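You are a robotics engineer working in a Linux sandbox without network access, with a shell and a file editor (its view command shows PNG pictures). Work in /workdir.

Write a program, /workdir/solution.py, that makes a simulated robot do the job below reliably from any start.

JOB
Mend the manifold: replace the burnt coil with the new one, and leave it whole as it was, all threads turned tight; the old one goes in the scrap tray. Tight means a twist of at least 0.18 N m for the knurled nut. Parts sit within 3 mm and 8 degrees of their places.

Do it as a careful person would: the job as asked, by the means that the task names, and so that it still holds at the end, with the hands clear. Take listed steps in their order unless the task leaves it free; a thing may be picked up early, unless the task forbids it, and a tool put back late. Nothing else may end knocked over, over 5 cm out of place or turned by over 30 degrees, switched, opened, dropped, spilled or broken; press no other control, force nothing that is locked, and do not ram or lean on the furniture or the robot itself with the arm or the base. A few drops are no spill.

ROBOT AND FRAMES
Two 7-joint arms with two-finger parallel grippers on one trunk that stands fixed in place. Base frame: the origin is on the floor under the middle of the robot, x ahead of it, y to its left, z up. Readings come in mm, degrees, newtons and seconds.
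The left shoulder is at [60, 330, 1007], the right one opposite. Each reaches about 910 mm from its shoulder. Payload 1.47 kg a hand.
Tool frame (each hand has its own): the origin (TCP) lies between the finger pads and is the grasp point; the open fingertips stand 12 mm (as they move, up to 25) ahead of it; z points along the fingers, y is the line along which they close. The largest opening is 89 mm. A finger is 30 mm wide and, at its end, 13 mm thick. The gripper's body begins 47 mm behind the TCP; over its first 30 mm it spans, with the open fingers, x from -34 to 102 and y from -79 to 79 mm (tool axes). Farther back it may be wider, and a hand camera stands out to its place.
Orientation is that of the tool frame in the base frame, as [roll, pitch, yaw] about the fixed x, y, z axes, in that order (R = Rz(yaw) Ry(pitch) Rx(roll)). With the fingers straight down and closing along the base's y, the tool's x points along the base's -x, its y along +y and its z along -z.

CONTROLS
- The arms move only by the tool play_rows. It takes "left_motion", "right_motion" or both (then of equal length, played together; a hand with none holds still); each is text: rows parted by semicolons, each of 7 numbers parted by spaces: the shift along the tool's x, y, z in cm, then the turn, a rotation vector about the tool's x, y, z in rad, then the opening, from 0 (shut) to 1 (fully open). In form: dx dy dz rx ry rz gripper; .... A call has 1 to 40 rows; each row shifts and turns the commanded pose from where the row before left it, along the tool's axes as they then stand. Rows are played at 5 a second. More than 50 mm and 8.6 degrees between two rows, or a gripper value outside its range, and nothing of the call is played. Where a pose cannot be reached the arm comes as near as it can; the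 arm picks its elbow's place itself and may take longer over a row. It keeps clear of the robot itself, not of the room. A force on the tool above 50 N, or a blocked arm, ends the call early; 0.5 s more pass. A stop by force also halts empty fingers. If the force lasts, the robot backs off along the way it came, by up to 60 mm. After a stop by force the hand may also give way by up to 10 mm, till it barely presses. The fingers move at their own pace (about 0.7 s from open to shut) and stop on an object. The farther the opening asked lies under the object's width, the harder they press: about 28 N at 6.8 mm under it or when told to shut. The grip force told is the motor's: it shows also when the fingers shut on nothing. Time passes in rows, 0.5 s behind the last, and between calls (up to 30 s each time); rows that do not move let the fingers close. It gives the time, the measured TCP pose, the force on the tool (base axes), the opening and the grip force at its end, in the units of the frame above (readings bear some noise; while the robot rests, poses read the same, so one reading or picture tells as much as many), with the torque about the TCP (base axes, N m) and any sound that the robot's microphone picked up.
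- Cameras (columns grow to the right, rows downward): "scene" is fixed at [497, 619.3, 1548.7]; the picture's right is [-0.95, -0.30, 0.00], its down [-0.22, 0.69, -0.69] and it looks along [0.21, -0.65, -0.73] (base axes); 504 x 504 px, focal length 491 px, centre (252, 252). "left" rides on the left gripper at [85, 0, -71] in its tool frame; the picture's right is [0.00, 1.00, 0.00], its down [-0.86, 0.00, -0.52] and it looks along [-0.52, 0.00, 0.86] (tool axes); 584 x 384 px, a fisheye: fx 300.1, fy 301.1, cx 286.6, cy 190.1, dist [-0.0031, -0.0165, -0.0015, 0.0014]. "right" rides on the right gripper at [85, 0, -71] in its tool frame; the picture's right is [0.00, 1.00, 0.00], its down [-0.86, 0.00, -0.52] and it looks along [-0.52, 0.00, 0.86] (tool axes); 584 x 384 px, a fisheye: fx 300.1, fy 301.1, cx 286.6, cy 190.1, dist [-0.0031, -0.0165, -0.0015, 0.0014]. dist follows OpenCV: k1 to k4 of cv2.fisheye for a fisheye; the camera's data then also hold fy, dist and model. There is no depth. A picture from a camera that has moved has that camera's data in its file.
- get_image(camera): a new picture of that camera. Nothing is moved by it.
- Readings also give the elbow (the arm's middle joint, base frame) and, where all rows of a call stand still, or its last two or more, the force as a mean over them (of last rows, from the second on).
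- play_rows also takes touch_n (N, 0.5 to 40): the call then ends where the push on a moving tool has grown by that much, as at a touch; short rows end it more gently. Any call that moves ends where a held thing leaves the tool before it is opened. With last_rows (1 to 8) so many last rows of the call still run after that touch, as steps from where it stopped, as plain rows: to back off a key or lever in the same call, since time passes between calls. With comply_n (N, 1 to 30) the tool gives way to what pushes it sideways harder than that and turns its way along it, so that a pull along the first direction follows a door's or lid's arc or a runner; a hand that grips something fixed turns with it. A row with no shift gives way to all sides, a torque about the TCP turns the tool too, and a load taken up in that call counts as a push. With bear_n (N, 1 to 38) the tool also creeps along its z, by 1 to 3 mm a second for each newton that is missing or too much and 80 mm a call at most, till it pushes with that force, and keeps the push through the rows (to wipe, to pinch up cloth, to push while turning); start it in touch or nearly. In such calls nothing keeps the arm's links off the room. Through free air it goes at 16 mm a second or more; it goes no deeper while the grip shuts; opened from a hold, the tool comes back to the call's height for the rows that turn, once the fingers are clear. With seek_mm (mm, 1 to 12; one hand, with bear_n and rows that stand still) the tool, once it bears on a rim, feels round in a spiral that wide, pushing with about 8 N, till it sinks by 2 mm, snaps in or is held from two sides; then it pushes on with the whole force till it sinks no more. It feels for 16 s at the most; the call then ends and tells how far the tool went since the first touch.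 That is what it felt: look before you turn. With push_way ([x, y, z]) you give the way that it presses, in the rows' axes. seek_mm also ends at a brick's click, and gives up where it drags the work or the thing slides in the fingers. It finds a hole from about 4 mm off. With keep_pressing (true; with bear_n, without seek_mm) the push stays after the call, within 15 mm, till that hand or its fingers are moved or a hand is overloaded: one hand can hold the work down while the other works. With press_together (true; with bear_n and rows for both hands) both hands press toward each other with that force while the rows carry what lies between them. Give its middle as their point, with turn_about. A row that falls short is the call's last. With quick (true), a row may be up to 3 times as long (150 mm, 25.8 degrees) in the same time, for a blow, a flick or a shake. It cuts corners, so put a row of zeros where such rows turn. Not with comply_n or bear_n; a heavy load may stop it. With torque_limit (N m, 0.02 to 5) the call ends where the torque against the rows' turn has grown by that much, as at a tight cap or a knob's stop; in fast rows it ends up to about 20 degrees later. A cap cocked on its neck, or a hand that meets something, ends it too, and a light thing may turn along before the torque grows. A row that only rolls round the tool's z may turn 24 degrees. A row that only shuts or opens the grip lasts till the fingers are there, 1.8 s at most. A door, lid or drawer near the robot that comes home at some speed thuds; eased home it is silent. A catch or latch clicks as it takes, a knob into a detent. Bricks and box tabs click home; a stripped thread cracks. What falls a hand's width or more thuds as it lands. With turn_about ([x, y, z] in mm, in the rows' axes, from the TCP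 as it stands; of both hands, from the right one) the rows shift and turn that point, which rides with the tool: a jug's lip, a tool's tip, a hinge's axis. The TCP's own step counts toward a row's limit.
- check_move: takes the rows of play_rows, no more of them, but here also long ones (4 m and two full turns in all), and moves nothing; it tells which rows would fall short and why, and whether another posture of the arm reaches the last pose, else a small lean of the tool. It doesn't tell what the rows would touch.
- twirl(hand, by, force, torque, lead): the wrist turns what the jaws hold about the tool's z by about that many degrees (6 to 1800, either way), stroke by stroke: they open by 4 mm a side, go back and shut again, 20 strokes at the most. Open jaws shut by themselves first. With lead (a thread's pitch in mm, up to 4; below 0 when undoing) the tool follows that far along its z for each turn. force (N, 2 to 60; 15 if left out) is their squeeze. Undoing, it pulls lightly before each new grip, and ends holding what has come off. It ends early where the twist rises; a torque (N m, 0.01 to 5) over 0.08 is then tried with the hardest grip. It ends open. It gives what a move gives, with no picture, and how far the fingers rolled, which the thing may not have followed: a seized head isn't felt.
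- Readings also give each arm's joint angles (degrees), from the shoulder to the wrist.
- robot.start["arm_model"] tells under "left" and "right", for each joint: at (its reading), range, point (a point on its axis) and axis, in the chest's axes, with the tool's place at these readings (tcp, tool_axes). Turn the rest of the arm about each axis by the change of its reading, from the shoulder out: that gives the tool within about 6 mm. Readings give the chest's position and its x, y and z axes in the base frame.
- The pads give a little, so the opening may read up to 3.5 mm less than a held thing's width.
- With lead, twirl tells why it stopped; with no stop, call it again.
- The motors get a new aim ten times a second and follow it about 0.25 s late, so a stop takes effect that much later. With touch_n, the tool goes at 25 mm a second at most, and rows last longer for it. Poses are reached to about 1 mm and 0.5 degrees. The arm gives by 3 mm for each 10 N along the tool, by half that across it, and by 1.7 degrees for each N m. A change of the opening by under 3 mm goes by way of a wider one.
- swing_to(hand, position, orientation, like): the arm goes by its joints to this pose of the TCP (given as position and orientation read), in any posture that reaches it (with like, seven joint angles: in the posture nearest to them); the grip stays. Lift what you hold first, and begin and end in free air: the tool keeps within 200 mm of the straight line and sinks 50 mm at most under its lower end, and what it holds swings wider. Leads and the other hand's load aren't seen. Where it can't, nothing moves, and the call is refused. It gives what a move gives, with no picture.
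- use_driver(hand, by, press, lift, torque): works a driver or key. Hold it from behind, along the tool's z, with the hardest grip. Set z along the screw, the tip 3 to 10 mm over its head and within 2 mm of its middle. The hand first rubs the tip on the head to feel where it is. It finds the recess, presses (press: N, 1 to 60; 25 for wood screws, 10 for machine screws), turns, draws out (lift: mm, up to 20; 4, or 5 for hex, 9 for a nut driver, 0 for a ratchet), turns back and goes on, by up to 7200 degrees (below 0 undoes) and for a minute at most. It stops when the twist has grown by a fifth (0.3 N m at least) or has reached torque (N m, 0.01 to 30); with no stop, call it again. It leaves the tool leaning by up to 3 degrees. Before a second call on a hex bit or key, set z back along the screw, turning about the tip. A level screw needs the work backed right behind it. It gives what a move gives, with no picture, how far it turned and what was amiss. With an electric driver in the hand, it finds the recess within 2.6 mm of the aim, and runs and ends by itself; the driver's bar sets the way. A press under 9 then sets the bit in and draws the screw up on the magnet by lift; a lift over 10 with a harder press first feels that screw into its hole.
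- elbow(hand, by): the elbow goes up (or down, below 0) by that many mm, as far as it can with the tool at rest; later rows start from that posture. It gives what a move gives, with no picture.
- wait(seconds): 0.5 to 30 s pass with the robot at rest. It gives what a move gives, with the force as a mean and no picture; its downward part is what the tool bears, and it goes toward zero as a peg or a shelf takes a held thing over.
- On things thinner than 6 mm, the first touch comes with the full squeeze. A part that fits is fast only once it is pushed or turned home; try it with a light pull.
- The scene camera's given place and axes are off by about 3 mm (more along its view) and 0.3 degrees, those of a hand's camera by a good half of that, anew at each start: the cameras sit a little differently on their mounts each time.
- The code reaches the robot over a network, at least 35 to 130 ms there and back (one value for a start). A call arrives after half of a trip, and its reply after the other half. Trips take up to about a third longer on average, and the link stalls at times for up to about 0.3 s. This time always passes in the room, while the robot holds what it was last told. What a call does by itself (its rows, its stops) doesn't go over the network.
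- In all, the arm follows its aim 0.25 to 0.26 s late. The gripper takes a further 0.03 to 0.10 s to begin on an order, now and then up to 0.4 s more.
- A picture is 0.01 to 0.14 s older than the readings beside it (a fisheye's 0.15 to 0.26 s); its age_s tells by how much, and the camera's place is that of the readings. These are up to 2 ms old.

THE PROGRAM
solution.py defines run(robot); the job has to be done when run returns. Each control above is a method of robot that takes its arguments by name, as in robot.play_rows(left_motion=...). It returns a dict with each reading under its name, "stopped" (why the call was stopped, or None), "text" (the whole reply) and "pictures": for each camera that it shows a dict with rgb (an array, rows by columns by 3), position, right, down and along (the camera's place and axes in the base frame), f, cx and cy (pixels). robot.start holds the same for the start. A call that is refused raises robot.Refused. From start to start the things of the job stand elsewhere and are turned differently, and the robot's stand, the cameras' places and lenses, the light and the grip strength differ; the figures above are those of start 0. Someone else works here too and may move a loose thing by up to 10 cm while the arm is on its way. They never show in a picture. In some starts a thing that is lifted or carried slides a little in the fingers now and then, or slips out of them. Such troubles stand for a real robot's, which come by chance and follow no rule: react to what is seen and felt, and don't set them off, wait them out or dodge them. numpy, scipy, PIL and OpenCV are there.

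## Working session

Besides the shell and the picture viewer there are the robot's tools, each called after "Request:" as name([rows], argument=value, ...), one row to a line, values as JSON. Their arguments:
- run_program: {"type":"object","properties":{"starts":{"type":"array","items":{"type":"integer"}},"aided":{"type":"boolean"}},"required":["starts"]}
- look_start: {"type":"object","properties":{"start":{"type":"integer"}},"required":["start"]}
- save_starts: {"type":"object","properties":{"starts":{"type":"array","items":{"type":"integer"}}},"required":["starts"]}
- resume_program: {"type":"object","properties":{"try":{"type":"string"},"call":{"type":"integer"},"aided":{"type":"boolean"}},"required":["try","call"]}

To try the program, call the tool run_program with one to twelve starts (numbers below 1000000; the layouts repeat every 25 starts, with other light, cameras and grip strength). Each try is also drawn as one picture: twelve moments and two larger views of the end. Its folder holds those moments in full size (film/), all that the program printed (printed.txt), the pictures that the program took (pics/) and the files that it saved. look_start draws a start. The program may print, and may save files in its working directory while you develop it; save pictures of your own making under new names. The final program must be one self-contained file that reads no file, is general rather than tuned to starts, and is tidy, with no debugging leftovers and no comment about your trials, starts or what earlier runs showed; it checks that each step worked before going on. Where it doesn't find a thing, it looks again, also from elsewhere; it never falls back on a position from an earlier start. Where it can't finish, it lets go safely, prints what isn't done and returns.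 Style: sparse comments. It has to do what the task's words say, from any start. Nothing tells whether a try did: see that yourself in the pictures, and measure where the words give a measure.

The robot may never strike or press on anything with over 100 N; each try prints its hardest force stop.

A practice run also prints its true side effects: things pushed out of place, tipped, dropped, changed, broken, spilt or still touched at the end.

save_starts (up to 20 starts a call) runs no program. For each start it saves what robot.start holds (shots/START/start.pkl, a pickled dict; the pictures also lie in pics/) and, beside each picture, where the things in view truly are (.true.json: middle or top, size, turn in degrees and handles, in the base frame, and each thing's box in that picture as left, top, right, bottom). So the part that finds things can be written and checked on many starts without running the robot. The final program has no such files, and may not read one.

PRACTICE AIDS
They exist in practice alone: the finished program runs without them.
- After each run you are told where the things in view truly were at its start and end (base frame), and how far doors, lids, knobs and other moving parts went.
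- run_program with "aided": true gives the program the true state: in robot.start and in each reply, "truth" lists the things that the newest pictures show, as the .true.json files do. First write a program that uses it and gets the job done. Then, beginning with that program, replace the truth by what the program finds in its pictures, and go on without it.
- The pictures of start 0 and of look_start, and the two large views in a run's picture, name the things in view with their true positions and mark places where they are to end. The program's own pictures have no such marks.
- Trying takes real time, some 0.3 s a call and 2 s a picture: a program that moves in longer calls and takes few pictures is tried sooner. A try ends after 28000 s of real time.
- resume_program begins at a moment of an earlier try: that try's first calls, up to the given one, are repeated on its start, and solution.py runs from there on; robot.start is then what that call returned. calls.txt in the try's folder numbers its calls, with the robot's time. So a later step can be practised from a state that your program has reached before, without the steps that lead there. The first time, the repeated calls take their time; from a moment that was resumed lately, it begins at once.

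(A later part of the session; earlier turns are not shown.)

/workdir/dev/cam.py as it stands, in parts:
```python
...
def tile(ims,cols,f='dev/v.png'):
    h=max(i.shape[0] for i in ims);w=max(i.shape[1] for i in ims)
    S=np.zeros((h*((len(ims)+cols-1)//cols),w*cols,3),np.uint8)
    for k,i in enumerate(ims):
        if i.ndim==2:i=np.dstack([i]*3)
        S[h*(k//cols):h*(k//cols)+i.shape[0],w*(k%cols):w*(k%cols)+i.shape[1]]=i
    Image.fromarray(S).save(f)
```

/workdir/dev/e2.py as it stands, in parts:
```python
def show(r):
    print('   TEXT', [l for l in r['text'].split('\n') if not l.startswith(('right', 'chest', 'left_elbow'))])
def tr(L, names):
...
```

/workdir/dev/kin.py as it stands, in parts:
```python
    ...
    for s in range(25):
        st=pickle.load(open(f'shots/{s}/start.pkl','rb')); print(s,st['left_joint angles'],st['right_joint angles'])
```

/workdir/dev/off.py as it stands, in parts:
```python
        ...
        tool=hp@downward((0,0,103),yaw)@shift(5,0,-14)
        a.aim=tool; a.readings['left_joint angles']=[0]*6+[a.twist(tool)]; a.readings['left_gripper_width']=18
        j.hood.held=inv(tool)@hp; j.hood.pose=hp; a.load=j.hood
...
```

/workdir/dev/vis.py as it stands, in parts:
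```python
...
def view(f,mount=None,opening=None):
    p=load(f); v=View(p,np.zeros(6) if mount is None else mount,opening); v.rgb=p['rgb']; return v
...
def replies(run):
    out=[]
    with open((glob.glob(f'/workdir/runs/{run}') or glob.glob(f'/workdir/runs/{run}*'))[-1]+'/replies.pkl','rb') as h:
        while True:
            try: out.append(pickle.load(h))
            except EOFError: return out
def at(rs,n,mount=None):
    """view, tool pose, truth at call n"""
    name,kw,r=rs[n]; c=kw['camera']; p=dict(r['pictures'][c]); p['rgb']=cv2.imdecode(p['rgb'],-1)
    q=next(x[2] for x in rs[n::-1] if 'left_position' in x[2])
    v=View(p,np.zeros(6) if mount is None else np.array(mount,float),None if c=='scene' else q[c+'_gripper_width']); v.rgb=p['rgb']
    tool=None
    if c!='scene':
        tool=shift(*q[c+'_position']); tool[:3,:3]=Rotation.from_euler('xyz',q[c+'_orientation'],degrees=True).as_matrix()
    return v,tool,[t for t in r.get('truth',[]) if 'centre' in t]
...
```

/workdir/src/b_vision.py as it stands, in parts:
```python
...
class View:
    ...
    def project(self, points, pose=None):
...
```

```bash
cd /workdir; W=130 dev/lg 020_start4 74 84 all | grep -v regrip; cat > dev/tmp.py <<'E'
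from vis import *
import sys
for run in ['020_start4']:
    rs=replies(run); last=None
    for n,(a,k,r) in enumerate(rs):
        if 'left_joint angles' in r:
            j=np.array(r['left_joint angles'])
            if last is None or np.abs(j-last)[:6].max()>18: print(n,j,r['left_position'],r['left_elbow']); last=j
    print(rs[245][2]['text'][:0], [l for l in rs[245][2]['text'].split('\n') if 'reach' in l])
for run in sorted(glob.glob('/workdir/runs/017_*')+glob.glob('/workdir/runs/020_*')):
    rs=replies(run.split('/')[-1]); J=np.array([r['left_joint angles'] for a,k,r in rs if 'left_joint angles' in r]); K=np.array([r['right_joint angles'] for a,k,r in rs if 'left_joint angles' in r])
    print(run[-12:],J.min(0)[:5].round(),J.max(0)[:5].round(),K.min(0)[:3].round(),K.max(0)[:3].round())
E
dev/py dev/tmp.py
```

```text
 74 110.0 > l 1 [675.6,49.0,895.9] j7 -82.4 F [0.32,-0.18,0.16] tz 0.0 w 33.7 0.2 
 75 110.0 fit (675.4 50.0 739.6 y-90.1 t0.0) 0.69
 75 110.0 = inspect None M (675.4 50.0 739.6 y-90.1 t0.0) mount [ 0.49 0.69 1.4 -0.2 0.15 0.07]
 75 110.0 STATE 4
 75 110.0 undo_nut
 75 110.0 take_nut
 75 110.0 locate nut
 75 110.0 reach_nut 0.00
 76 112.1 > l 1 [675.6,49.0,896.0] j7 -82.4 F [-0.08,0.02,-0.19] tz -0.03 w 37.4 0.0 
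 77 113.5 > l 4 [675.5,50.5,881.0] j7 -83.1 F [0.0,-0.9,-0.1] tz -0.01 w 37.4 0.1 
 78 115.5 > l 7 {touch_n: 3.0} [674.9,49.8,854.0] j7 -84.2 F [-0.9,-1.1,-0.6] tz 0.01 w 37.4 0.0 
 79 116.2 > l 1 [675.0,49.7,854.5] j7 -84.2 F [0.19,0.21,-0.23] tz 0.0 w 37.4 0.1 
 80 117.8 > l 3 [675.2,50.1,855.1] j7 -145.0 F [0.2,0.0,0.5] tz -0.02 w 37.4 0.0 
 81 118.5 > l 1 [674.5,49.5,853.8] j7 -144.9 F [0.1,0.1,0.6] tz 0.0 w 37.4 0.1 
 82 119.7 > l 1 [674.5,49.7,853.9] j7 -144.9 F [-0.28,0.25,0.38] tz -0.01 w 25.9 28.0 
 83 122.9 > l 13 [674.9,50.2,855.1] j7 142.4 F [-3.5,2.7,0.1] tz -0.03 w 25.9 27.5 
 84 123.9 > l 2 {touch_n: 4} [675.0,50.1,855.1] j7 142.8 F [-1.0,1.9,-4.1] tz 0.0 w 25.9 28.0 
0 [  74.2  -24.3  -51.   120.9  -19.3   75.8 -149.2] [453.6, 232.3, 1027.5] [71.3, 428.7, 1290.6]
2 [ 54.2  44.  -52.3  64.2  33.5  86.3 -81.5] [636.4, 65.0, 989.8] [225.2, 170.2, 1194.9]
8 [ 61.9  56.2 -77.3  63.   54.1  94.9  91.1] [635.7, 64.5, 989.5] [222.4, 132.2, 1159.7]
29 [ 45.7  60.9 -67.8  41.2  55.   98.5  97.7] [676.4, 56.4, 979.9] [280.3, 173.3, 1130.5]
54 [ 56.   66.6 -71.3  59.6  60.4  86.8  91.3] [674.5, 54.2, 881.1] [255.4, 129.7, 1107.6]
61 [ 39.7  59.1 -74.1  80.6  57.3  82.1  56.1] [676.3, 380.8, 889.0] [289.6, 204.5, 1143.4]
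67 [ 54.9  65.5 -70.5  56.9  59.2  88.2  92.8] [674.8, 48.1, 896.2] [257.4, 133.3, 1111.7]
73 [ 49.2  57.2 -51.   57.3  41.4  81.4 -82.6] [675.7, 49.0, 896.3] [265.0, 158.4, 1138.7]
83 [ 57.3  70.8 -74.4  60.7  65.7  86.5 142.4] [674.9, 50.2, 855.1] [254.8, 122.0, 1089.8]
87 [ 45.3  63.1 -72.4  38.2  59.9 100.7 150.5] [675.8, 48.7, 981.1] [284.1, 173.0, 1126.0]
110 [ 56.1  69.1 -75.   58.   64.3  88.9  90.8] [675.7, 49.2, 880.1] [254.9, 127.7, 1100.4]
113 [  50.6   58.7  -50.    62.4   42.6   75.7 -142.2] [675.7, 51.5, 854.7] [263.5, 150.8, 1128.7]
116 [ 57.3  72.9 -78.   59.7  69.3  88.7 147.9] [675.9, 49.6, 855.9] [253.0, 121.3, 1083.9]
119 [  49.8   58.5  -48.9   61.5   41.6   76.  -141.2] [675.9, 49.8, 856.2] [261.7, 150.2, 1129.0]
122 [ 57.7  72.4 -77.8  60.4  68.9  88.3 147.7] [675.3, 49.8, 858.0] [252.9, 117.4, 1088.4]
125 [  49.7   57.7  -47.9   61.9   40.4   75.6 -140.8] [675.4, 49.6, 859.1] [263.5, 153.5, 1131.4]
128 [ 57.6  72.1 -77.6  60.3  68.6  88.3 148. ] [675.5, 49.9, 859.6] [253.7, 120.5, 1085.7]
131 [  49.3   57.5  -47.4   61.6   39.9   75.8 -140.3] [675.3, 49.4, 861.1] [264.9, 150.3, 1137.6]
134 [ 57.4  71.3 -76.2  60.1  66.9  87.8 148.4] [674.9, 50.0, 860.3] [258.0, 120.6, 1089.7]
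137 [  48.1   56.4  -44.2   62.1   37.2   74.6 -139.8] [674.9, 49.7, 858.9] [265.1, 157.4, 1140.8]
140 [ 56.9  70.2 -74.1  60.1  65.1  86.8 148.3] [675.3, 49.9, 860.2] [255.6, 122.0, 1093.4]
143 [  46.4   55.1  -40.5   62.1   33.8   73.5 -138.7] [675.9, 49.8, 860.6] [265.7, 164.0, 1142.2]
146 [ 56.9  69.4 -73.   60.4  63.9  86.1 148.6] [675.5, 49.5, 861.8] [253.4, 121.9, 1095.1]
149 [  45.7   54.2  -38.7   62.5   32.    73.  -138.8] [675.5, 50.1, 862.3] [265.9, 166.3, 1142.9]
152 [ 56.7  68.9 -72.2  60.1  62.7  85.9 148.1] [675.0, 49.3, 863.2] [256.7, 123.1, 1094.5]
157 [ 75.5  56.6 -76.7 106.4  61.2  69.7  92.6] [583.1, 183.3, 832.4] [171.5, 99.0, 1155.1]
163 [ 72.7  30.7 -72.2  95.2  30.   76.4  -4.8] [583.2, 183.5, 989.0] [155.7, 190.8, 1252.4]
171 [ 43.9  54.7 -39.7  53.3  31.8  80.9 -77.5] [677.5, 39.8, 907.2] [274.0, 171.8, 1142.2]
177 [ 51.7  61.6 -61.8  53.7  50.8  86.8  96.3] [675.5, 41.8, 908.1] [262.6, 146.7, 1125.4]
202 [ 133.4   36.8 -160.1  125.5   12.1   89.6 -135.5] [349.6, 416.9, 1098.1] [-21.6, 219.0, 1273.5]
224 [ 148.2  -35.3 -139.2   72.3  -22.7   80.3  -82.6] [675.5, 382.9, 989.1] [251.0, 407.1, 1220.6]
235 [174.9 -72.1 -93.5  52.1 -73.7  98.4 137.7] [675.3, 48.8, 917.9] [341.7, 302.3, 1094.1]
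 ['left hand out of reach, approached as far as the arm can: row 2 (row 2: joint 1 at its end (1 is at the shoulder); short by 12.0 mm and 0.0 degrees)']
s/017_start0 [  4. -44. -59.  34. -23.] [ 59.  65.  13. 124.  52.] [  1. -35. -13.] [25.  1.  4.]
/017_start16 [-53. -34.   4.  47. -58.] [  8.  70.  67. 125.  14.] [  9. -36. -18.] [38. -6.  4.]
/017_start17 [ 19. -62. -67.  55. -38.] [ 66.  53. -14. 121.  44.] [ 44. -48. -51.] [ 86. -22. -37.]
s/017_start2 [  80.  -88. -135.   33.  -88.] [176. -46. -34. 118. -32.] [ 39. -54. -50.] [ 84.  67. -26.]
s/017_start3 [-108.  -28.   49.   60.  -65.] [ -6.  67. 139. 120.  21.] [-23. -34.   4.] [ 4. 19. 32.]
/017_start32 [  12.  -81. -137.   58.  -72.] [173.  70. -37. 127.  67.] [ 14. -44. -34.] [46. 46.  5.]
/017_start36 [ 14. -37. -52.  40. -12.] [ 64.  54.  -2. 125.  34.] [ 42. -46. -50.] [ 82. -27. -36.]
s/017_start4 [ 39. -63. -77.  45. -39.] [ 78.  69. -27. 122.  63.] [ 34. -53. -53.] [ 81.  63. -25.]
/017_start47 [-63. -39.  15.  43. -68.] [ 11.  72.  80. 128.  26.] [ 27. -40. -29.] [ 58. -10. -28.]
/017_start49 [ 19. -52. -56.  41. -30.] [ 67.  69.  10. 123.  47.] [ 42. -47. -49.] [ 82. -27. -36.]
s/017_start5 [ 33. -53. -74.  48. -31.] [ 72.  67. -14. 124.  60.] [ 38. -47. -48.] [ 81.  41. -32.]
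s/017_start9 [ 30. -62. -80.  58. -38.] [ 76.  63. -14. 125.  56.] [ 25. -40. -28.] [ 58. -22. -20.]
s/020_start0 [  1. -61. -60.  30. -38.] [ 65.  65.  22. 125.  52.] [  1. -43. -32.] [39. 62. 10.]
s/020_start4 [  39.  -75. -160.   33.  -79.] [176.  73. -39. 126.  69.] [ 19. -51. -56.] [ 81.  68. -36.]
s/020_start7 [-40. -47. -63.  31. -27.] [ 87.  71.  57. 133.  99.] [  26.  -60. -160.] [162.  43. -20.]
s/020_start9 [-37. -53. -90.  33. -54.] [ 87.  71.  68. 142. 115.] [  9. -40. -44.] [58. 34. -4.]
```

```bash
cd /workdir; cat > dev/tmp.py <<'E'
from vis import *
ims=[]
for s in (0,2,4,5,8,11,13,14,18,20,21,23):
    v=view(f'/workdir/shots/{s}/pics/000_scene.png'); im=v.rgb.copy()
    for y in (-560,560):
        a,b=v.project(np.array([[570,y,740],[570,y,1040.]])).astype(int); cv2.line(im,tuple(a),tuple(b),(255,0,255),2)
    ims.append(cv2.resize(im,(400,400)))
tile(ims,4)
E
dev/py dev/tmp.py
```

```text
(no output)
```

```bash
cd /workdir && wc -l src/*.py && cat src/a_head.py src/b_vision.py
```

```text
  113 src/a_head.py
  297 src/b_vision.py
  190 src/c_models.py
  161 src/d_arm.py
  442 src/e_bench.py
  332 src/f_job.py
 1535 total
"""Replaces the burnt coil of the valve manifold and closes the manifold up again.

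Lengths are in mm and angles in degrees. A pose is a 4 x 4 matrix in the base frame;
a thing's own origin lies in the middle of its underside.
"""
import functools
import itertools

import cv2
import numpy as np
from numpy.linalg import inv, norm
from scipy.optimize import least_squares
from scipy.spatial import ConvexHull
from scipy.spatial.transform import Rotation

UP = np.array([0.0, 0.0, 1.0])


# Geometry

def shift(x=0.0, y=0.0, z=0.0):
    pose = np.eye(4)
    pose[:3, 3] = x, y, z
    return pose


def turn(x=0.0, y=0.0, z=0.0):
    pose = np.eye(4)
    pose[:3, :3] = Rotation.from_rotvec([x, y, z], degrees=True).as_matrix()
    return pose


def nudge(six):
    return shift(*six[:3]) @ turn(*six[3:])


def raised(pose, by):
    return shift(z=by) @ pose


def downward(position, yaw, lean=0.0):
    """Tool pose with the fingers down; a lean tips them toward the camera's side."""
    return shift(*position) @ turn(z=yaw) @ turn(y=180 + lean)


def apply(pose, points):
    return np.asarray(points, float) @ pose[:3, :3].T + pose[:3, 3]


def heading(vector):
    return np.degrees(np.arctan2(vector[1], vector[0]))


def tilt(pose):
    return np.degrees(np.arccos(np.clip(pose[2, 2], -1, 1)))


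def leaning(tool):
    """The lean of a tool pose, as `downward` takes it."""
    return np.degrees(np.arctan2(tool[2, 0], -tool[2, 2]))


def levelled(pose, height):
    return shift(*pose[:2, 3], height) @ turn(z=heading(pose[:3, 0]))


def aligned(pose, like):
    """The pose, or the same turned half round, whichever faces more like the other."""
    return pose if pose[:3, 0] @ like[:3, 0] >= 0 else pose @ turn(z=180)


def wrap(angle, period=360):
    return (angle + period / 2) % period - period / 2


def gap(a, b):
    """Distance and angle between two poses."""
    angle = Rotation.from_matrix(a[:3, :3].T @ b[:3, :3]).magnitude()
    return norm(a[:3, 3] - b[:3, 3]), np.degrees(angle)


def unit(vectors):
    return vectors / np.maximum(norm(vectors, axis=-1, keepdims=True), 1e-9)


def rounded(length, width, radius, z, per_corner=4):
    """Corners of a level rectangle with round corners, anticlockwise."""
    corners = []
    for k, (sx, sy) in enumerate([(1, 1), (-1, 1), (-1, -1), (1, -1)]):
        for a in (k + (np.arange(per_corner) + 0.5) / per_corner) * np.pi / 2:
            r = radius / np.cos(np.pi / 4 / per_corner)
            corners.append([sx * (length / 2 - radius) + r * np.cos(a),
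                            sy * (width / 2 - radius) + r * np.sin(a), z])
    return np.array(corners)


def circle(diameter, z):
    return rounded(diameter, diameter, diameter / 2, z, 6)


def along(starts, ends, spacing):
    """Points spread over line segments, with the segments' directions."""
    counts = np.ceil(norm(ends - starts, axis=1) / spacing).astype(int)
    owner = np.repeat(np.arange(len(starts)), counts)
    part = (np.arange(len(owner)) - (np.cumsum(counts) - counts)[owner] + 0.5) / counts[owner]
    span = (ends - starts)[owner]
    return starts[owner] + span * part[:, None], unit(span)


def block(low, high, spacing):
    """Points that fill a box, its faces included."""
    axes = [np.linspace(a, b, int(np.ceil((b - a) / spacing)) + 1) for a, b in zip(low, high)]
    return np.stack(np.meshgrid(*axes), -1).reshape(-1, 3)


# Pictures

def ramp(values, low, high):
    return np.clip((values - low) / (high - low), 0, 1).astype(np.float32)


def sample(image, pixels):
    flat = pixels.reshape(-1, pixels.shape[-2], 2).astype(np.float32)
    return cv2.remap(image, flat, None, cv2.INTER_LINEAR).reshape(pixels.shape[:-1])


class View:
    """A picture with its camera's model. `mount` is that camera's shared mounting error."""

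    def __init__(self, picture, mount, opening=None):
        u, _, vt = np.linalg.svd(np.array([picture[k] for k in ('right', 'down', 'along')]).T)
        self.given = shift(*picture['position'])
        self.given[:3, :3] = u @ vt
        self.mount = mount
        self.focal = np.array([picture['f'], picture.get('fy', picture['f'])])
        self.centre = np.array([picture['cx'], picture['cy']])
        self.lens = picture['dist'] if picture.get('model') == 'fisheye' else None
        self.read_colours(np.asarray(picture['rgb'], np.float32))
        self.opening, self.fingers = opening, np.zeros_like(self.usable)
        if opening is not None:
            self.mask_gripper()

    def read_colours(self, rgb):
        """Balances the picture on the green mat, then makes edge and colour class maps."""
        rgb = cv2.GaussianBlur(rgb, (0, 0), 0.7) + 4
        r, g, b = cv2.split(rgb)
        rows, columns = np.indices(g.shape)
        corner = np.hypot(columns - self.centre[0], rows - self.centre[1]) > g.shape[1] / 2
        self.usable = 1 - (corner & (cv2.erode(g, np.ones((7, 7))) < 10)).astype(np.float32)
        self.usable[[0, 1, -2, -1]] = self.usable[:, [0, 1, -2, -1]] = 0
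        green = (g > 1.08 * r) & (g > 1.03 * b) & (g > 50)
        mat = np.median(rgb[green], axis=0) if green.sum() > 2000 else np.array([125, 150, 130])
        r, g, b = cv2.split((rgb / mat * [0.77, 1, 0.86]).astype(np.float32))
        value = np.maximum(np.maximum(r, g), b)
        warm, cold = np.log(r / g), np.log(b / g)
        self.edges = {
            'blue': (b - (r + g) / 2) / (value + 0.5),
            'brass': ((r + g) / 2 - b) / (value + 0.5),
            'red': (r - g) / (value + 0.5),
            'dark': -0.5 * np.log(value + 0.4),
            'pale': (r + b) - 1.5 * g,
        }
        self.edges['brown'] = 0.6 * self.edges['dark'] - 0.35 * np.minimum(np.abs(warm - 0.25), 0.5)
        self.classes = {
            'blue': ramp(cold, 0.1, 0.3) * ramp(warm, 0.1, 0) * ramp(warm + cold, -0.6, -0.4),
            'brass': ramp(cold, -0.3, -0.42) * ramp(warm, 0.4, 0.3) * ramp(warm, -0.15, -0.05),
            'red': ramp(warm, 0.35, 0.55) * ramp(cold, -0.35, -0.2),
            'dark': ramp(value, 0.45, 0.35) * ramp(np.abs(cold), 0.3, 0.2),
            'brown': ramp(np.abs(warm - 0.26), 0.3, 0.22) * ramp(cold, 0.03, -0.05) * ramp(value, 0.8, 0.6),
            'mat': ramp(np.hypot(warm + 0.26, cold + 0.15), 0.17, 0.11) * ramp(value, 0.3, 0.4),
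        }
        # Polished brass glares white.
        glare = cv2.dilate(cv2.blur(self.classes['brass'], (3, 3)), np.ones((45, 45))) > 0.6
        glare = glare * ramp(np.minimum(r, g), 1.05, 1.45)
        self.classes['shiny'] = np.maximum(self.classes['brass'], glare)
        self.edges['shiny'] = np.maximum(self.edges['brass'], 0.35 * glare - 0.03)

    def mask_gripper(self):
        tool = self.given @ inv(HAND_CAMERA)
        for low, high in finger_boxes(self.opening):
            points = self.project(apply(tool, block(low, high, 12)))
            cv2.fillConvexPoly(self.fingers, cv2.convexHull(points.astype(np.int32)), 1)
        self.usable[-22:] = 0

    def hide(self, colour, points):
        """Takes that colour out of the picture where the points are."""
        cv2.fillConvexPoly(self.classes[colour], cv2.convexHull(self.project(points).astype(np.int32)), 0)

    def sees(self, points, pixels):
        """Whether the pixels show these points; the fingers hide nothing that is between them."""
        seen = sample(self.usable, pixels)
        if self.opening is not None:
            aside = np.abs(apply(HAND_CAMERA @ inv(self.given), points)[..., 1]) > self.opening / 2 + 3
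            seen = seen * (1 - aside * sample(self.fingers, pixels))
        return seen

    @property
    def pose(self):
        return self.given @ nudge(self.mount)

    def project(self, points, pose=None):
        local = apply(inv(self.pose if pose is None else pose), points)
        if self.lens is None:
            return local[..., :2] / np.maximum(local[..., 2:], 1) * self.focal + self.centre
        radius = np.maximum(norm(local[..., :2], axis=-1, keepdims=True), 1e-9)
        angle = np.minimum(np.arctan2(radius, local[..., 2:]), 1.5)
        bent = angle * np.polyval([*self.lens[::-1], 1], angle ** 2)
        return local[..., :2] / radius * bent * self.focal + self.centre

    def magnification(self, point):
        return self.focal[0] / norm(self.given[:3, 3] - point)

    def shows(self, colour, points):
        """How far the points have that colour, and whether they are in the picture."""
        pixels = self.project(points)
        seen = self.sees(points, pixels)
        return sample(self.classes[colour], pixels) * seen, seen


class Solid:
    """The outline of a convex body."""

    def __init__(self, colour, *faces, spacing=2.5):
        self.colour, self.spacing = colour, spacing
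        self.corners = np.vstack(faces)
        hull = ConvexHull(self.corners)
        self.planes = hull.equations
        self.links = np.array([(face, other, *np.delete(hull.simplices[face], k))
                               for face, others in enumerate(hull.neighbors)
                               for k, other in enumerate(others) if face < other])

    def outline(self, eye):
        front = self.planes[:, :3] @ eye + self.planes[:, 3] > 0
        rim = self.links[front[self.links[:, 0]] != front[self.links[:, 1]]]
        points, tangents = along(self.corners[rim[:, 2]], self.corners[rim[:, 3]], self.spacing)
        return points, tangents, points - self.corners.mean(0)

    def stands_out(self, pose, view):
        """The share of the outline that has the body's colour within it and not around it."""
        points, _, outward = self.outline(apply(inv(pose), view.pose[:3, 3]))
        within, around = view.shows(self.colour, apply(pose, [points - 0.2 * outward,
                                                              points + 0.6 * outward]))[0]
        return np.mean(within * (1 - around))


class Ring:
    """The border of a patch of colour on a top face (side 1) or an underside (-1)."""

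    def __init__(self, colour, corners, side=1):
        self.colour, self.side = colour, side
        self.points, self.tangents = along(corners, np.roll(corners, -1, 0), 2.5)

    def outline(self, eye):
        seen = slice(None) if self.side * unit(eye - self.points[0])[2] > 0.25 else slice(0)
        return self.points[seen], self.tangents[seen], np.cross(self.tangents[seen], UP)


class Frame:
    """Both sides of a thin bar that runs round a loop."""

    def __init__(self, colour, corners, radius):
        self.colour, self.radius = colour, radius
        self.points, self.tangents = along(corners, np.roll(corners, -1, 0), 5)

    def outline(self, eye):
        out = unit(np.cross(self.tangents, self.points - eye))
        out = np.vstack([out, -out])
        return np.tile(self.points, (2, 1)) + self.radius * out, np.tile(self.tangents, (2, 1)), out


def match_edges(part, pose, view, search):
    """Pairs the part's outline with the picture's edges within `search` pixels across it."""
    points, tangents, outward = part.outline(apply(inv(pose), view.pose[:3, 3]))
    if not len(points):
        return None
    pixels, ahead, outer = view.project(apply(
        pose, [points, points + 0.1 * tangents, points + 0.1 * unit(outward)]))
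    normals = unit((ahead - pixels) @ [[0, 1], [-1, 0]])
    normals *= np.sign(np.sum(normals * (outer - pixels), 1, keepdims=True))
    steps = np.arange(-search - 1.5, search + 1.6, 0.5)
    lines = pixels[:, None] + steps[:, None] * normals[:, None]
    profile = sample(view.edges[part.colour], lines)
    usable = view.sees(apply(pose, points)[:, None], lines) > 0.9
    fall = (profile[:, :-4] - profile[:, 4:]) * (usable[:, :-4] & usable[:, 4:])
    steps, inner = steps[3:-3], fall[:, 1:-1]
    peaks = inner * (inner >= fall[:, :-2]) * (inner > fall[:, 2:])
    best = np.argmax(np.sqrt(np.clip(peaks, 0, 0.3)) * np.exp(-0.5 * (steps / search) ** 2), 1)
    before, top, after = (fall[np.arange(len(fall)), best + k] for k in range(3))
    offset = steps[best] + 0.25 * (after - before) / np.maximum(2 * top - before - after, 1e-6)
    strength = ramp(peaks[np.arange(len(fall)), best], 0.03, 0.1)
    keep = usable[:, usable.shape[1] // 2]
    offset = np.where(strength > 0, offset, 0)
    target = np.sum(normals * pixels, 1) + offset
    return points[keep], normals[keep], target[keep], strength[keep], offset[keep]


def hits(parts, pose, views, search=2):
    """For each point of the outline, how well an edge bears it out."""
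    pairs = filter(None, [match_edges(part, pose, view, search) for part in parts for view in views])
    return np.concatenate([strength * ramp(np.abs(offset), 0.8 * search, 0.5 * search)
                           for *_, strength, offset in pairs])


def portion(found):
    return found.sum() / max(len(found), 20)


def fit(parts, pose, views, spread, searches=(10, 6, 4, 3, 2), calibrate=False, pivot=None):
    """Fits a model to the pictures' edges; returns its pose and the share of edges found.

    `spread` tells how far each of the six coordinates about `pivot` may be off (0 is fixed).
    With `calibrate` the camera's mounting error is fitted too.
    """
    spread = np.array(spread, float)
    pivot = shift(*pose[:3, 3]) if pivot is None else pivot
    free, local = np.flatnonzero(spread), inv(pivot) @ pose
    mount = views[0].mount
    values = np.r_[np.zeros(len(free)), mount / MOUNT_SPREAD if calibrate else []]

    def posed(values):
        six = np.zeros(6)
        six[free] = values[:len(free)] * spread[free]
        return pivot @ nudge(six) @ local

    def matches(search):
        found = []
        for view in views:
            pairs = [match_edges(part, posed(values), view, search) for part in parts]
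            found.append((view, *map(np.concatenate, zip(*filter(None, pairs)))))
        return found

    def errors(values, found, scale):
        if calibrate:
            mount[:] = values[len(free):] * MOUNT_SPREAD
        pose, terms = posed(values), [values]
        for view, points, normals, target, strength, _ in found:
            miss = (np.sum(normals * view.project(apply(pose, points)), 1) - target) / scale
            terms.append(strength * miss / np.sqrt(1 + miss ** 2))
        return np.concatenate(terms)

    for search in searches:
        arguments = matches(search), search / 3
        values = least_squares(errors, values, args=arguments, method='lm', ftol=1e-3).x
        errors(values, *arguments)
    return posed(values), portion(hits(parts, posed(values), views))


def best_fit(parts, guesses, views, spread, pivot=None, tries=3):
    """Fits the most promising of many first guesses."""
    leading = sorted(guesses, key=lambda pose: portion(hits(parts, pose, views, 5)))[-tries:]
    fits = [fit(parts, pose, views, spread, pivot=pivot) for pose in leading]
    return max(fits, key=lambda item: np.sum(hits(parts, item[0], views) - 0.4))


class Ground:
    """A grid over the space that the arms reach, for maps seen from above."""
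    CELL = 4.0
    XS, YS = np.arange(300, 1100, CELL), np.arange(-800, 800, CELL)
    POINTS = np.stack(np.meshgrid(XS, YS, [0.0]), -1)[:, :, 0]

    @classmethod
    def colour(cls, view, colour, height):
        return view.shows(colour, cls.POINTS + height * UP)

    @classmethod
    def blur(cls, image, radius):
        return cv2.GaussianBlur(image, (0, 0), radius / cls.CELL)

    @classmethod
    def cells(cls, points):
        return (points[..., :2] - cls.POINTS[0, 0, :2]) / cls.CELL

    @classmethod
    def distance(cls, mask):
        """How far each cell is from the nearest one of the mask."""
        return cls.CELL * cv2.distanceTransform((~mask).astype(np.uint8), cv2.DIST_L2, 5)

    @classmethod
    def spots(cls, views, colour, height, radius):
        """How much each cell looks like a lone patch of that colour and size."""
        total, seen = 0, 0.3
        for view in views:
            image, usable = cls.colour(view, colour, height)
            total = total + np.maximum(cls.blur(image, 0.5 * radius) - cls.blur(image, 2 * radius), 0)
            seen = seen + usable
        return total / seen

    @classmethod
    def peak(cls, score):
        where = np.unravel_index(np.argmax(score), score.shape)
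        return cls.POINTS[where], score[where]


def spot_manifold(views, tables):
    """Searches for a black handle over a row of brass nuts and blue coils."""
    found = []
    yaws = np.arange(-180, 0, 3)
    steps = np.array([turn(z=yaw)[:3, 0] for yaw in yaws])
    for table in tables:
        handle = Ground.spots(views, 'dark', table + HOOD_SEAT + 100, 14)
        nuts = Ground.spots(views, 'brass', table + SEAT + COIL_HEIGHT + 9, 12)
        coils = Ground.spots(views, 'blue', table + SEAT + COIL_HEIGHT / 2, 18)
        stems = np.sqrt(nuts * coils) + 0.3 * (nuts + coils)
        points = Ground.POINTS.reshape(-1, 1, 3)[np.argsort(handle, axis=None)[-3000:]]
        a, b, c = (sample(stems, Ground.cells(points + k * STEM_PITCH * steps)) for k in (-1, 0, 1))
        bar = sum(sample(handle, Ground.cells(points + d * steps)) for d in (-20, 0, 20)) / 3
        score = np.cbrt(bar * (a * b + b * c + a * c))
        i, k = np.unravel_index(np.argmax(score), score.shape)
        found.append((shift(*points[i, 0, :2], table) @ turn(z=yaws[k]), score[i, k]))
    return max(found, key=lambda item: item[1])
```

```bash
cd /workdir && cat src/c_models.py src/d_arm.py
```

```text
# The things of the job and the hand

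STEM_PITCH = 58
SEAT = 56           # a coil's underside above the table
COIL_HEIGHT = 32
NUT_HEIGHT = 13
STEM_TIP = 100
THREAD_PITCH = 1.25
HOOD_SEAT = 24
HOOD_ROOF = 87
TRAY_FLOOR = 4

HAND_CAMERA = shift(85, 0, -71) @ turn(y=-31) @ turn(z=90)
MOUNT_SPREAD = np.array([2, 2, 2, 0.2, 0.2, 0.2])
GRASP_ROOM = 22     # by which the fingers open wider than a thing
ANY_LEAN = range(-180, 180, 5)


def fingertip(opening):
    """How far the fingertips stand ahead of the TCP."""
    return np.interp(opening, [0, 26, 45, 58, 70, 89], [25, 25, 24, 22, 19, 12.5])


HAND_BOXES = [((-34, -50, -77), (34, 50, -47)), ((-42, -56, -150), (42, 56, -77)),
              ((-12, -79, -90), (12, 79, -47)), ((34, -18, -120), (108, 18, -56)),
              ((-57, -25, -128), (-42, 25, -82)), ((-55, -55, -300), (55, 55, -150))]


def finger_boxes(opening):
    """Pads and links as (low, high) corners in the tool frame."""
    half, tip = opening / 2, fingertip(opening)
    boxes = []
    for x, inner, outer, back, front in [(15, half, half + 8, tip - 40, tip),
                                         (15, half + 6, half + 14, tip - 40, tip - 13),
                                         (16, half + 6, half + 30, -47, tip - 44)]:
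        boxes += [((-x, inner, back), (x, outer, front)), ((-x, -outer, back), (x, -inner, front))]
    return boxes


def tip_points(opening):
    return [(x, y * (opening / 2 + 4), fingertip(opening)) for x in (-15, 15) for y in (-1, 1)]


@functools.lru_cache(None)
def hand_points(opening):
    fingers = [block(*box, 9) for box in finger_boxes(opening)]
    return np.vstack(fingers + [block(*box, 19) for box in HAND_BOXES])


def handy(tool):
    """Whether the hand's body and camera stay above the fingertips."""
    return -28 <= leaning(tool) <= 55 and abs(tool[2, 1]) < 0.55


def coil_body(colour, at=(0, 0, 0)):
    return Solid(colour, rounded(26, 34, 3, 0) + at, rounded(26, 34, 3, COIL_HEIGHT) + at)


def coil_model(colour):
    return [coil_body(colour), Ring('pale', circle(17, COIL_HEIGHT)),
            Ring('dark', circle(9.6, COIL_HEIGHT)), Ring('dark', circle(9.6, 0), -1)]


def nut_model(colour, at=(0, 0, 0)):
    top = circle(23.6, NUT_HEIGHT) + at
    return [Solid(colour, circle(25, 0.6) + at, circle(24.6, NUT_HEIGHT - 1) + at, top),
            Ring(colour, top), Ring('dark', circle(8.5, NUT_HEIGHT) + at)]


def hood_model(at=(0, 0, 0)):
    return [Solid('dark', rounded(58, 18, 3, 88) + at, rounded(58, 18, 3, 111) + at),
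            Frame('pale', rounded(188, 68, 4, 87.5) + at, 1.7)]


PORT_BOX = (62, 45, 0), (79, 80, 20)


def coil_box(x=0, z=0):
    return (x - 13, -17, z), (x + 13, 17, z + COIL_HEIGHT)


def nut_box(x=0, z=0):
    return (x - 13, -13, z), (x + 13, 13, z + NUT_HEIGHT)


def manifold_boxes(empty=()):
    """The base with its feet and ports, the valves, the stems and what sits on them."""
    boxes = [((-103, -45, 0), (103, 45, 27)), ((-125, -38, 0), (125, 38, 5)),
             ((-78, -58, 0), (78, -45, 20)), PORT_BOX]
    for stem in (-1, 0, 1):
        x = stem * STEM_PITCH
        boxes += [((x - 17, -23, 0), (x + 17, 23, SEAT)), ((x - 4, -4, 0), (x + 4, 4, STEM_TIP))]
        if stem not in empty:
            boxes += [coil_box(x, SEAT), nut_box(x, SEAT + COIL_HEIGHT)]
    return np.array(boxes, float)


def walls(length, width, height, thickness):
    x, y = length / 2, width / 2
    return [((-x, -y, 0), (x, thickness - y, height)), ((-x, y - thickness, 0), (x, y, height)),
            ((-x, -y, 0), (thickness - x, y, height)), ((x - thickness, -y, 0), (x, y, height))]


def manifold_model(hood=False, empty=()):
    """The nuts and the sound coils, without those on the stems in `empty`."""
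    parts = hood_model((0, 0, HOOD_SEAT)) if hood else []
    for stem in {-1, 0, 1} - set(empty):
        parts += nut_model('brass', (stem * STEM_PITCH, 0, SEAT + COIL_HEIGHT))
        parts.append(coil_body('blue', (stem * STEM_PITCH, 0, SEAT)))
    return parts


class Thing:
    """A loose thing. Its first part is its core: what is seen from afar, and gripped."""
    grips = []                  # tool yaw against the thing, width between the pads, cost
    grip_offset = 0, 0          # of the pads from the core's middle: toward the camera, upward
    deepest = -np.inf           # height in the thing that the fingertips have to stay over
    leans = [0]                 # of the tool against the thing, with which it can be fitted
    slack = 0                   # tilt from which it falls back on its face
    twins = [np.eye(4)]         # turns that leave the core's outline nearly as it is
    round = False
    sided = True                # it matters which end is up

    def __init__(self, name, parts, boxes, patch):
        self.name, self.parts, self.boxes = name, parts, np.array(boxes, float)
        self.colour, self.patch = parts[0].colour, patch
        self.centre = (parts[0].corners.min(0) + parts[0].corners.max(0)) / 2
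        self.points = np.vstack([block(low, high, 13) for low, high in self.boxes])
        self.radius = norm(self.points[:, :2], axis=1).max()
        self.pose = self.last = None
        self.held = None            # its pose in the tool frame
        self.bias = np.eye(4)       # from its fitted pose in the fingers to the true one

    def spread(self, six):
        return [*six[:5], 0 if self.round else six[5]]

    def lowest(self, pose):
        return apply(pose, self.points)[:, 2].min()

    def lose(self, near=None):
        self.last = next(pose for pose in (near, self.pose, self.last) if pose is not None)
        self.pose = self.held = None


class Coil(Thing):
    grips = [(90, 26, 0), (270, 26, 0), (0, 34, 10), (180, 34, 10)]
    grip_offset = 0, 8
    leans = range(0, 31, 5)
    slack = 25
    twins = [nudge([0, 0, 0, *axis]) @ turn(z=yaw) for yaw in (0, 90)
             for axis in [(0, 0, 0), (180, 0, 0), (90, 0, 0), (-90, 0, 0), (0, 90, 0), (0, -90, 0)]]

    def __init__(self, name, colour):
        super().__init__(name, coil_model(colour), [coil_box()], 18)


class BurntCoil(Coil):
    leans = ANY_LEAN
    sided = False


class Nut(Thing):
    grips = [(yaw, 26, 0) for yaw in range(0, 360, 20)]
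    grip_offset = 0, 5.7
    slack = 40
    twins = [np.eye(4), turn(x=180)]
    round = True

    def __init__(self):
        super().__init__('nut', nut_model('shiny'), [nut_box()], 13)


class Hood(Thing):
    grips = [(0, 18, 0), (180, 18, 0), (90, 58, 40), (270, 58, 40)]
    grip_offset = 5, 3.5
    deepest = HOOD_ROOF + 4
    slack = 15
    twins = [turn(x=roll) for roll in range(0, 360, 10)]

    def __init__(self):
        roof, handle = ((-95.5, -35.5, 85), (95.5, 35.5, 89)), ((-29, -9, 89), (29, 9, 111))
        super().__init__('hood', hood_model(), walls(191, 71, 89, 3) + [roof, handle], 14)


class Tray(Thing):
    def __init__(self):
        body = Solid('red', rounded(130, 100, 8, 0), rounded(130, 100, 8, 35), spacing=5)
        super().__init__('tray', [body], walls(130, 100, 35, 7), 55)


# Arms

class Trouble(Exception):
    """A step went wrong in a way that may be mended."""


class Arm:
    """One arm with its hand and camera. `aim` follows the pose that the rows have commanded."""
    FULL = 88.7

    def __init__(self, robot, name, readings):
        self.robot, self.name, self.readings = robot, name, readings
        self.side = 1 if name == 'left' else -1
        self.shoulder = np.array([60, 330 * self.side, 1007])
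        self.home = downward((350, 420 * self.side, 1100), 75 * self.side)
        self.mount = np.zeros(6)
        self.grip = min(self.opening / self.FULL, 1)
        self.load = self.width = None
        self.aim, self.samples = self.pose, 1

    def read(self, key):
        return self.readings[f'{self.name}_{key}']

    @property
    def pose(self):
        pose = shift(*self.read('position'))
        pose[:3, :3] = Rotation.from_euler('xyz', self.read('orientation'), degrees=True).as_matrix()
        return pose

    @property
    def opening(self):
        return self.read('gripper_width')

    @property
    def wrist(self):
        """The last joint's angle, growing with the hand's yaw."""
        return self.side * self.read('joint angles')[6]

    def bearing(self, pose):
        return heading(pose[:3, 3] - 247 * pose[:3, 2] - self.shoulder)

    def twist(self, pose):
        """About what `wrist` would be at that pose."""
        return wrap(heading(pose[:3, 1]) + 90 - self.bearing(pose))

    def spare(self, pose):
        """The reach that is left at that pose."""
        out = pose[:3, 3] - 247 * pose[:3, 2] - self.shoulder
        axial = out @ pose[:3, 2]
        return 648 - np.hypot(axial, norm(out - axial * pose[:3, 2]) - 76)

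    def capped(self, pose, lowest):
        """That pose, sunk as far as the reach demands but not under that height."""
        while self.spare(pose) < 2 and pose[2, 3] >= lowest + 1:
            pose = raised(pose, -min(max(2 - self.spare(pose), 1), pose[2, 3] - lowest))
        return pose

    def drawn_in(self, pose):
        """That pose, moved toward the shoulder as far as the reach demands."""
        while self.spare(pose) < 4:
            pose = shift(*10 * unit(self.shoulder - pose[:3, 3])[:2]) @ pose
        return pose

    def reaches(self, pose):
        return abs(self.twist(pose)) < 125 and min(self.spare(pose), self.spare(raised(pose, 32))) > 4

    def way(self, start, goal, step=35):
        """Poses along a straight line; the hand turns the way that its wrist allows."""
        def yaw(pose):
            return self.wrist + wrap(self.twist(pose) - self.wrist) + self.bearing(pose)

        swing = self.twist(goal) + self.bearing(goal) - yaw(start)
        if gap(start, goal)[1] < 20:
            swing = 0
        rest = Rotation.from_matrix((inv(turn(z=swing) @ start) @ goal)[:3, :3]).as_rotvec(degrees=True)
        count = int(max(gap(start, goal)[0] / step, (abs(swing) + norm(rest)) / 8.4)) + 1
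        poses = []
        for t in np.arange(1, count + 1) / count:
            poses.append(turn(z=swing * t) @ start @ turn(*rest * t))
            poses[-1][:3, 3] = (1 - t) * start[:3, 3] + t * goal[:3, 3]
        return poses

    def play(self, poses, **options):
        """Goes through the poses; tells whether a stop that was asked for ended the way."""
        for first in range(0, len(poses), 40):
            rows = []
            for pose in poses[first:first + 40]:
                step, self.aim = inv(self.aim) @ pose, pose
                row = [*step[:3, 3] / 10, *Rotation.from_matrix(step[:3, :3]).as_rotvec(), self.grip]
                rows.append(' '.join(f'{value:.5f}' for value in row))
            reply = self.robot.play_rows(**{f'{self.name}_motion': '; '.join(rows)}, **options)
            self.readings.update(reply)
            stop = reply['stopped'] or ''
            astray = max(gap(self.aim, self.pose)) > 7
            if stop or astray or 'out of reach' in reply['text'] or 'bear_n' in options:
                self.aim, self.samples = self.pose, 1
            if self.load and self.opening < self.width - 7:
                thing, self.load = self.load, None
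                thing.lose(self.pose @ thing.held)
                raise Trouble(f'the {thing.name} slipped out of the fingers')
            if 'asked' in stop:
                return True
            if (stop or astray) and 'bear_n' not in options:
                raise Trouble(f'the {self.name} arm was held up: {stop or "out of reach"}')
        return False

    def follow(self, poses):
        """Moves through free air, which also shows where `aim` truly is."""
        self.play(poses)
        self.samples = min(self.samples + 1, 5)
        error = inv(self.aim) @ self.pose
        six = np.r_[error[:3, 3], Rotation.from_matrix(error[:3, :3]).as_rotvec(degrees=True)]
        self.aim = self.aim @ nudge(six / self.samples)

    def move(self, goal, step=35):
        self.follow(self.way(self.aim, goal, step))

    def rise(self, by, step=20):
        self.move(self.capped(raised(self.aim, by), self.aim[2, 3]), step)

    def probe(self, by, force=3.0):
        """Goes straight up (down, below 0) until a touch; tells whether there was one."""
        start, samples = self.aim, self.samples
        touched = self.play(self.way(start, raised(start, by), 4), touch_n=force)
        if touched:
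            self.aim, self.samples = raised(start, self.pose[2, 3] - start[2, 3]), min(samples, 2)
        return touched

    def roll(self, angle, rise=0.0, pace=23, **options):
        """Turns the hand about its fingers' axis; positive is anticlockwise from above."""
        count = int(abs(angle) / pace) + 1
        steps = np.arange(1, count + 1) / count
        return self.play([self.aim @ shift(z=-rise * t) @ turn(z=-angle * t) for t in steps], **options)

    def open(self, width):
        self.load, self.grip = None, min(width / self.FULL, 1)
        self.play([self.aim])

    def shut(self):
        self.grip = 0
        self.play([self.aim])
        return self.opening

    def hold(self, thing, held):
        self.load, self.width = thing, self.opening
        thing.held, thing.bias = held, np.eye(4)

    def torque(self, samples=4):
        """The mean twist against a clockwise turn."""
        values = [self.read('ft_torque')[2]]
        while len(values) < samples:
            self.readings.update(self.robot.wait(seconds=0.5))
            values.append(self.read('ft_torque')[2])
        return np.mean(values)

    def look(self):
        self.play([self.aim])
        picture = self.robot.get_image(camera=self.name)['pictures'][self.name]
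        return View(picture, self.mount, self.opening)
```

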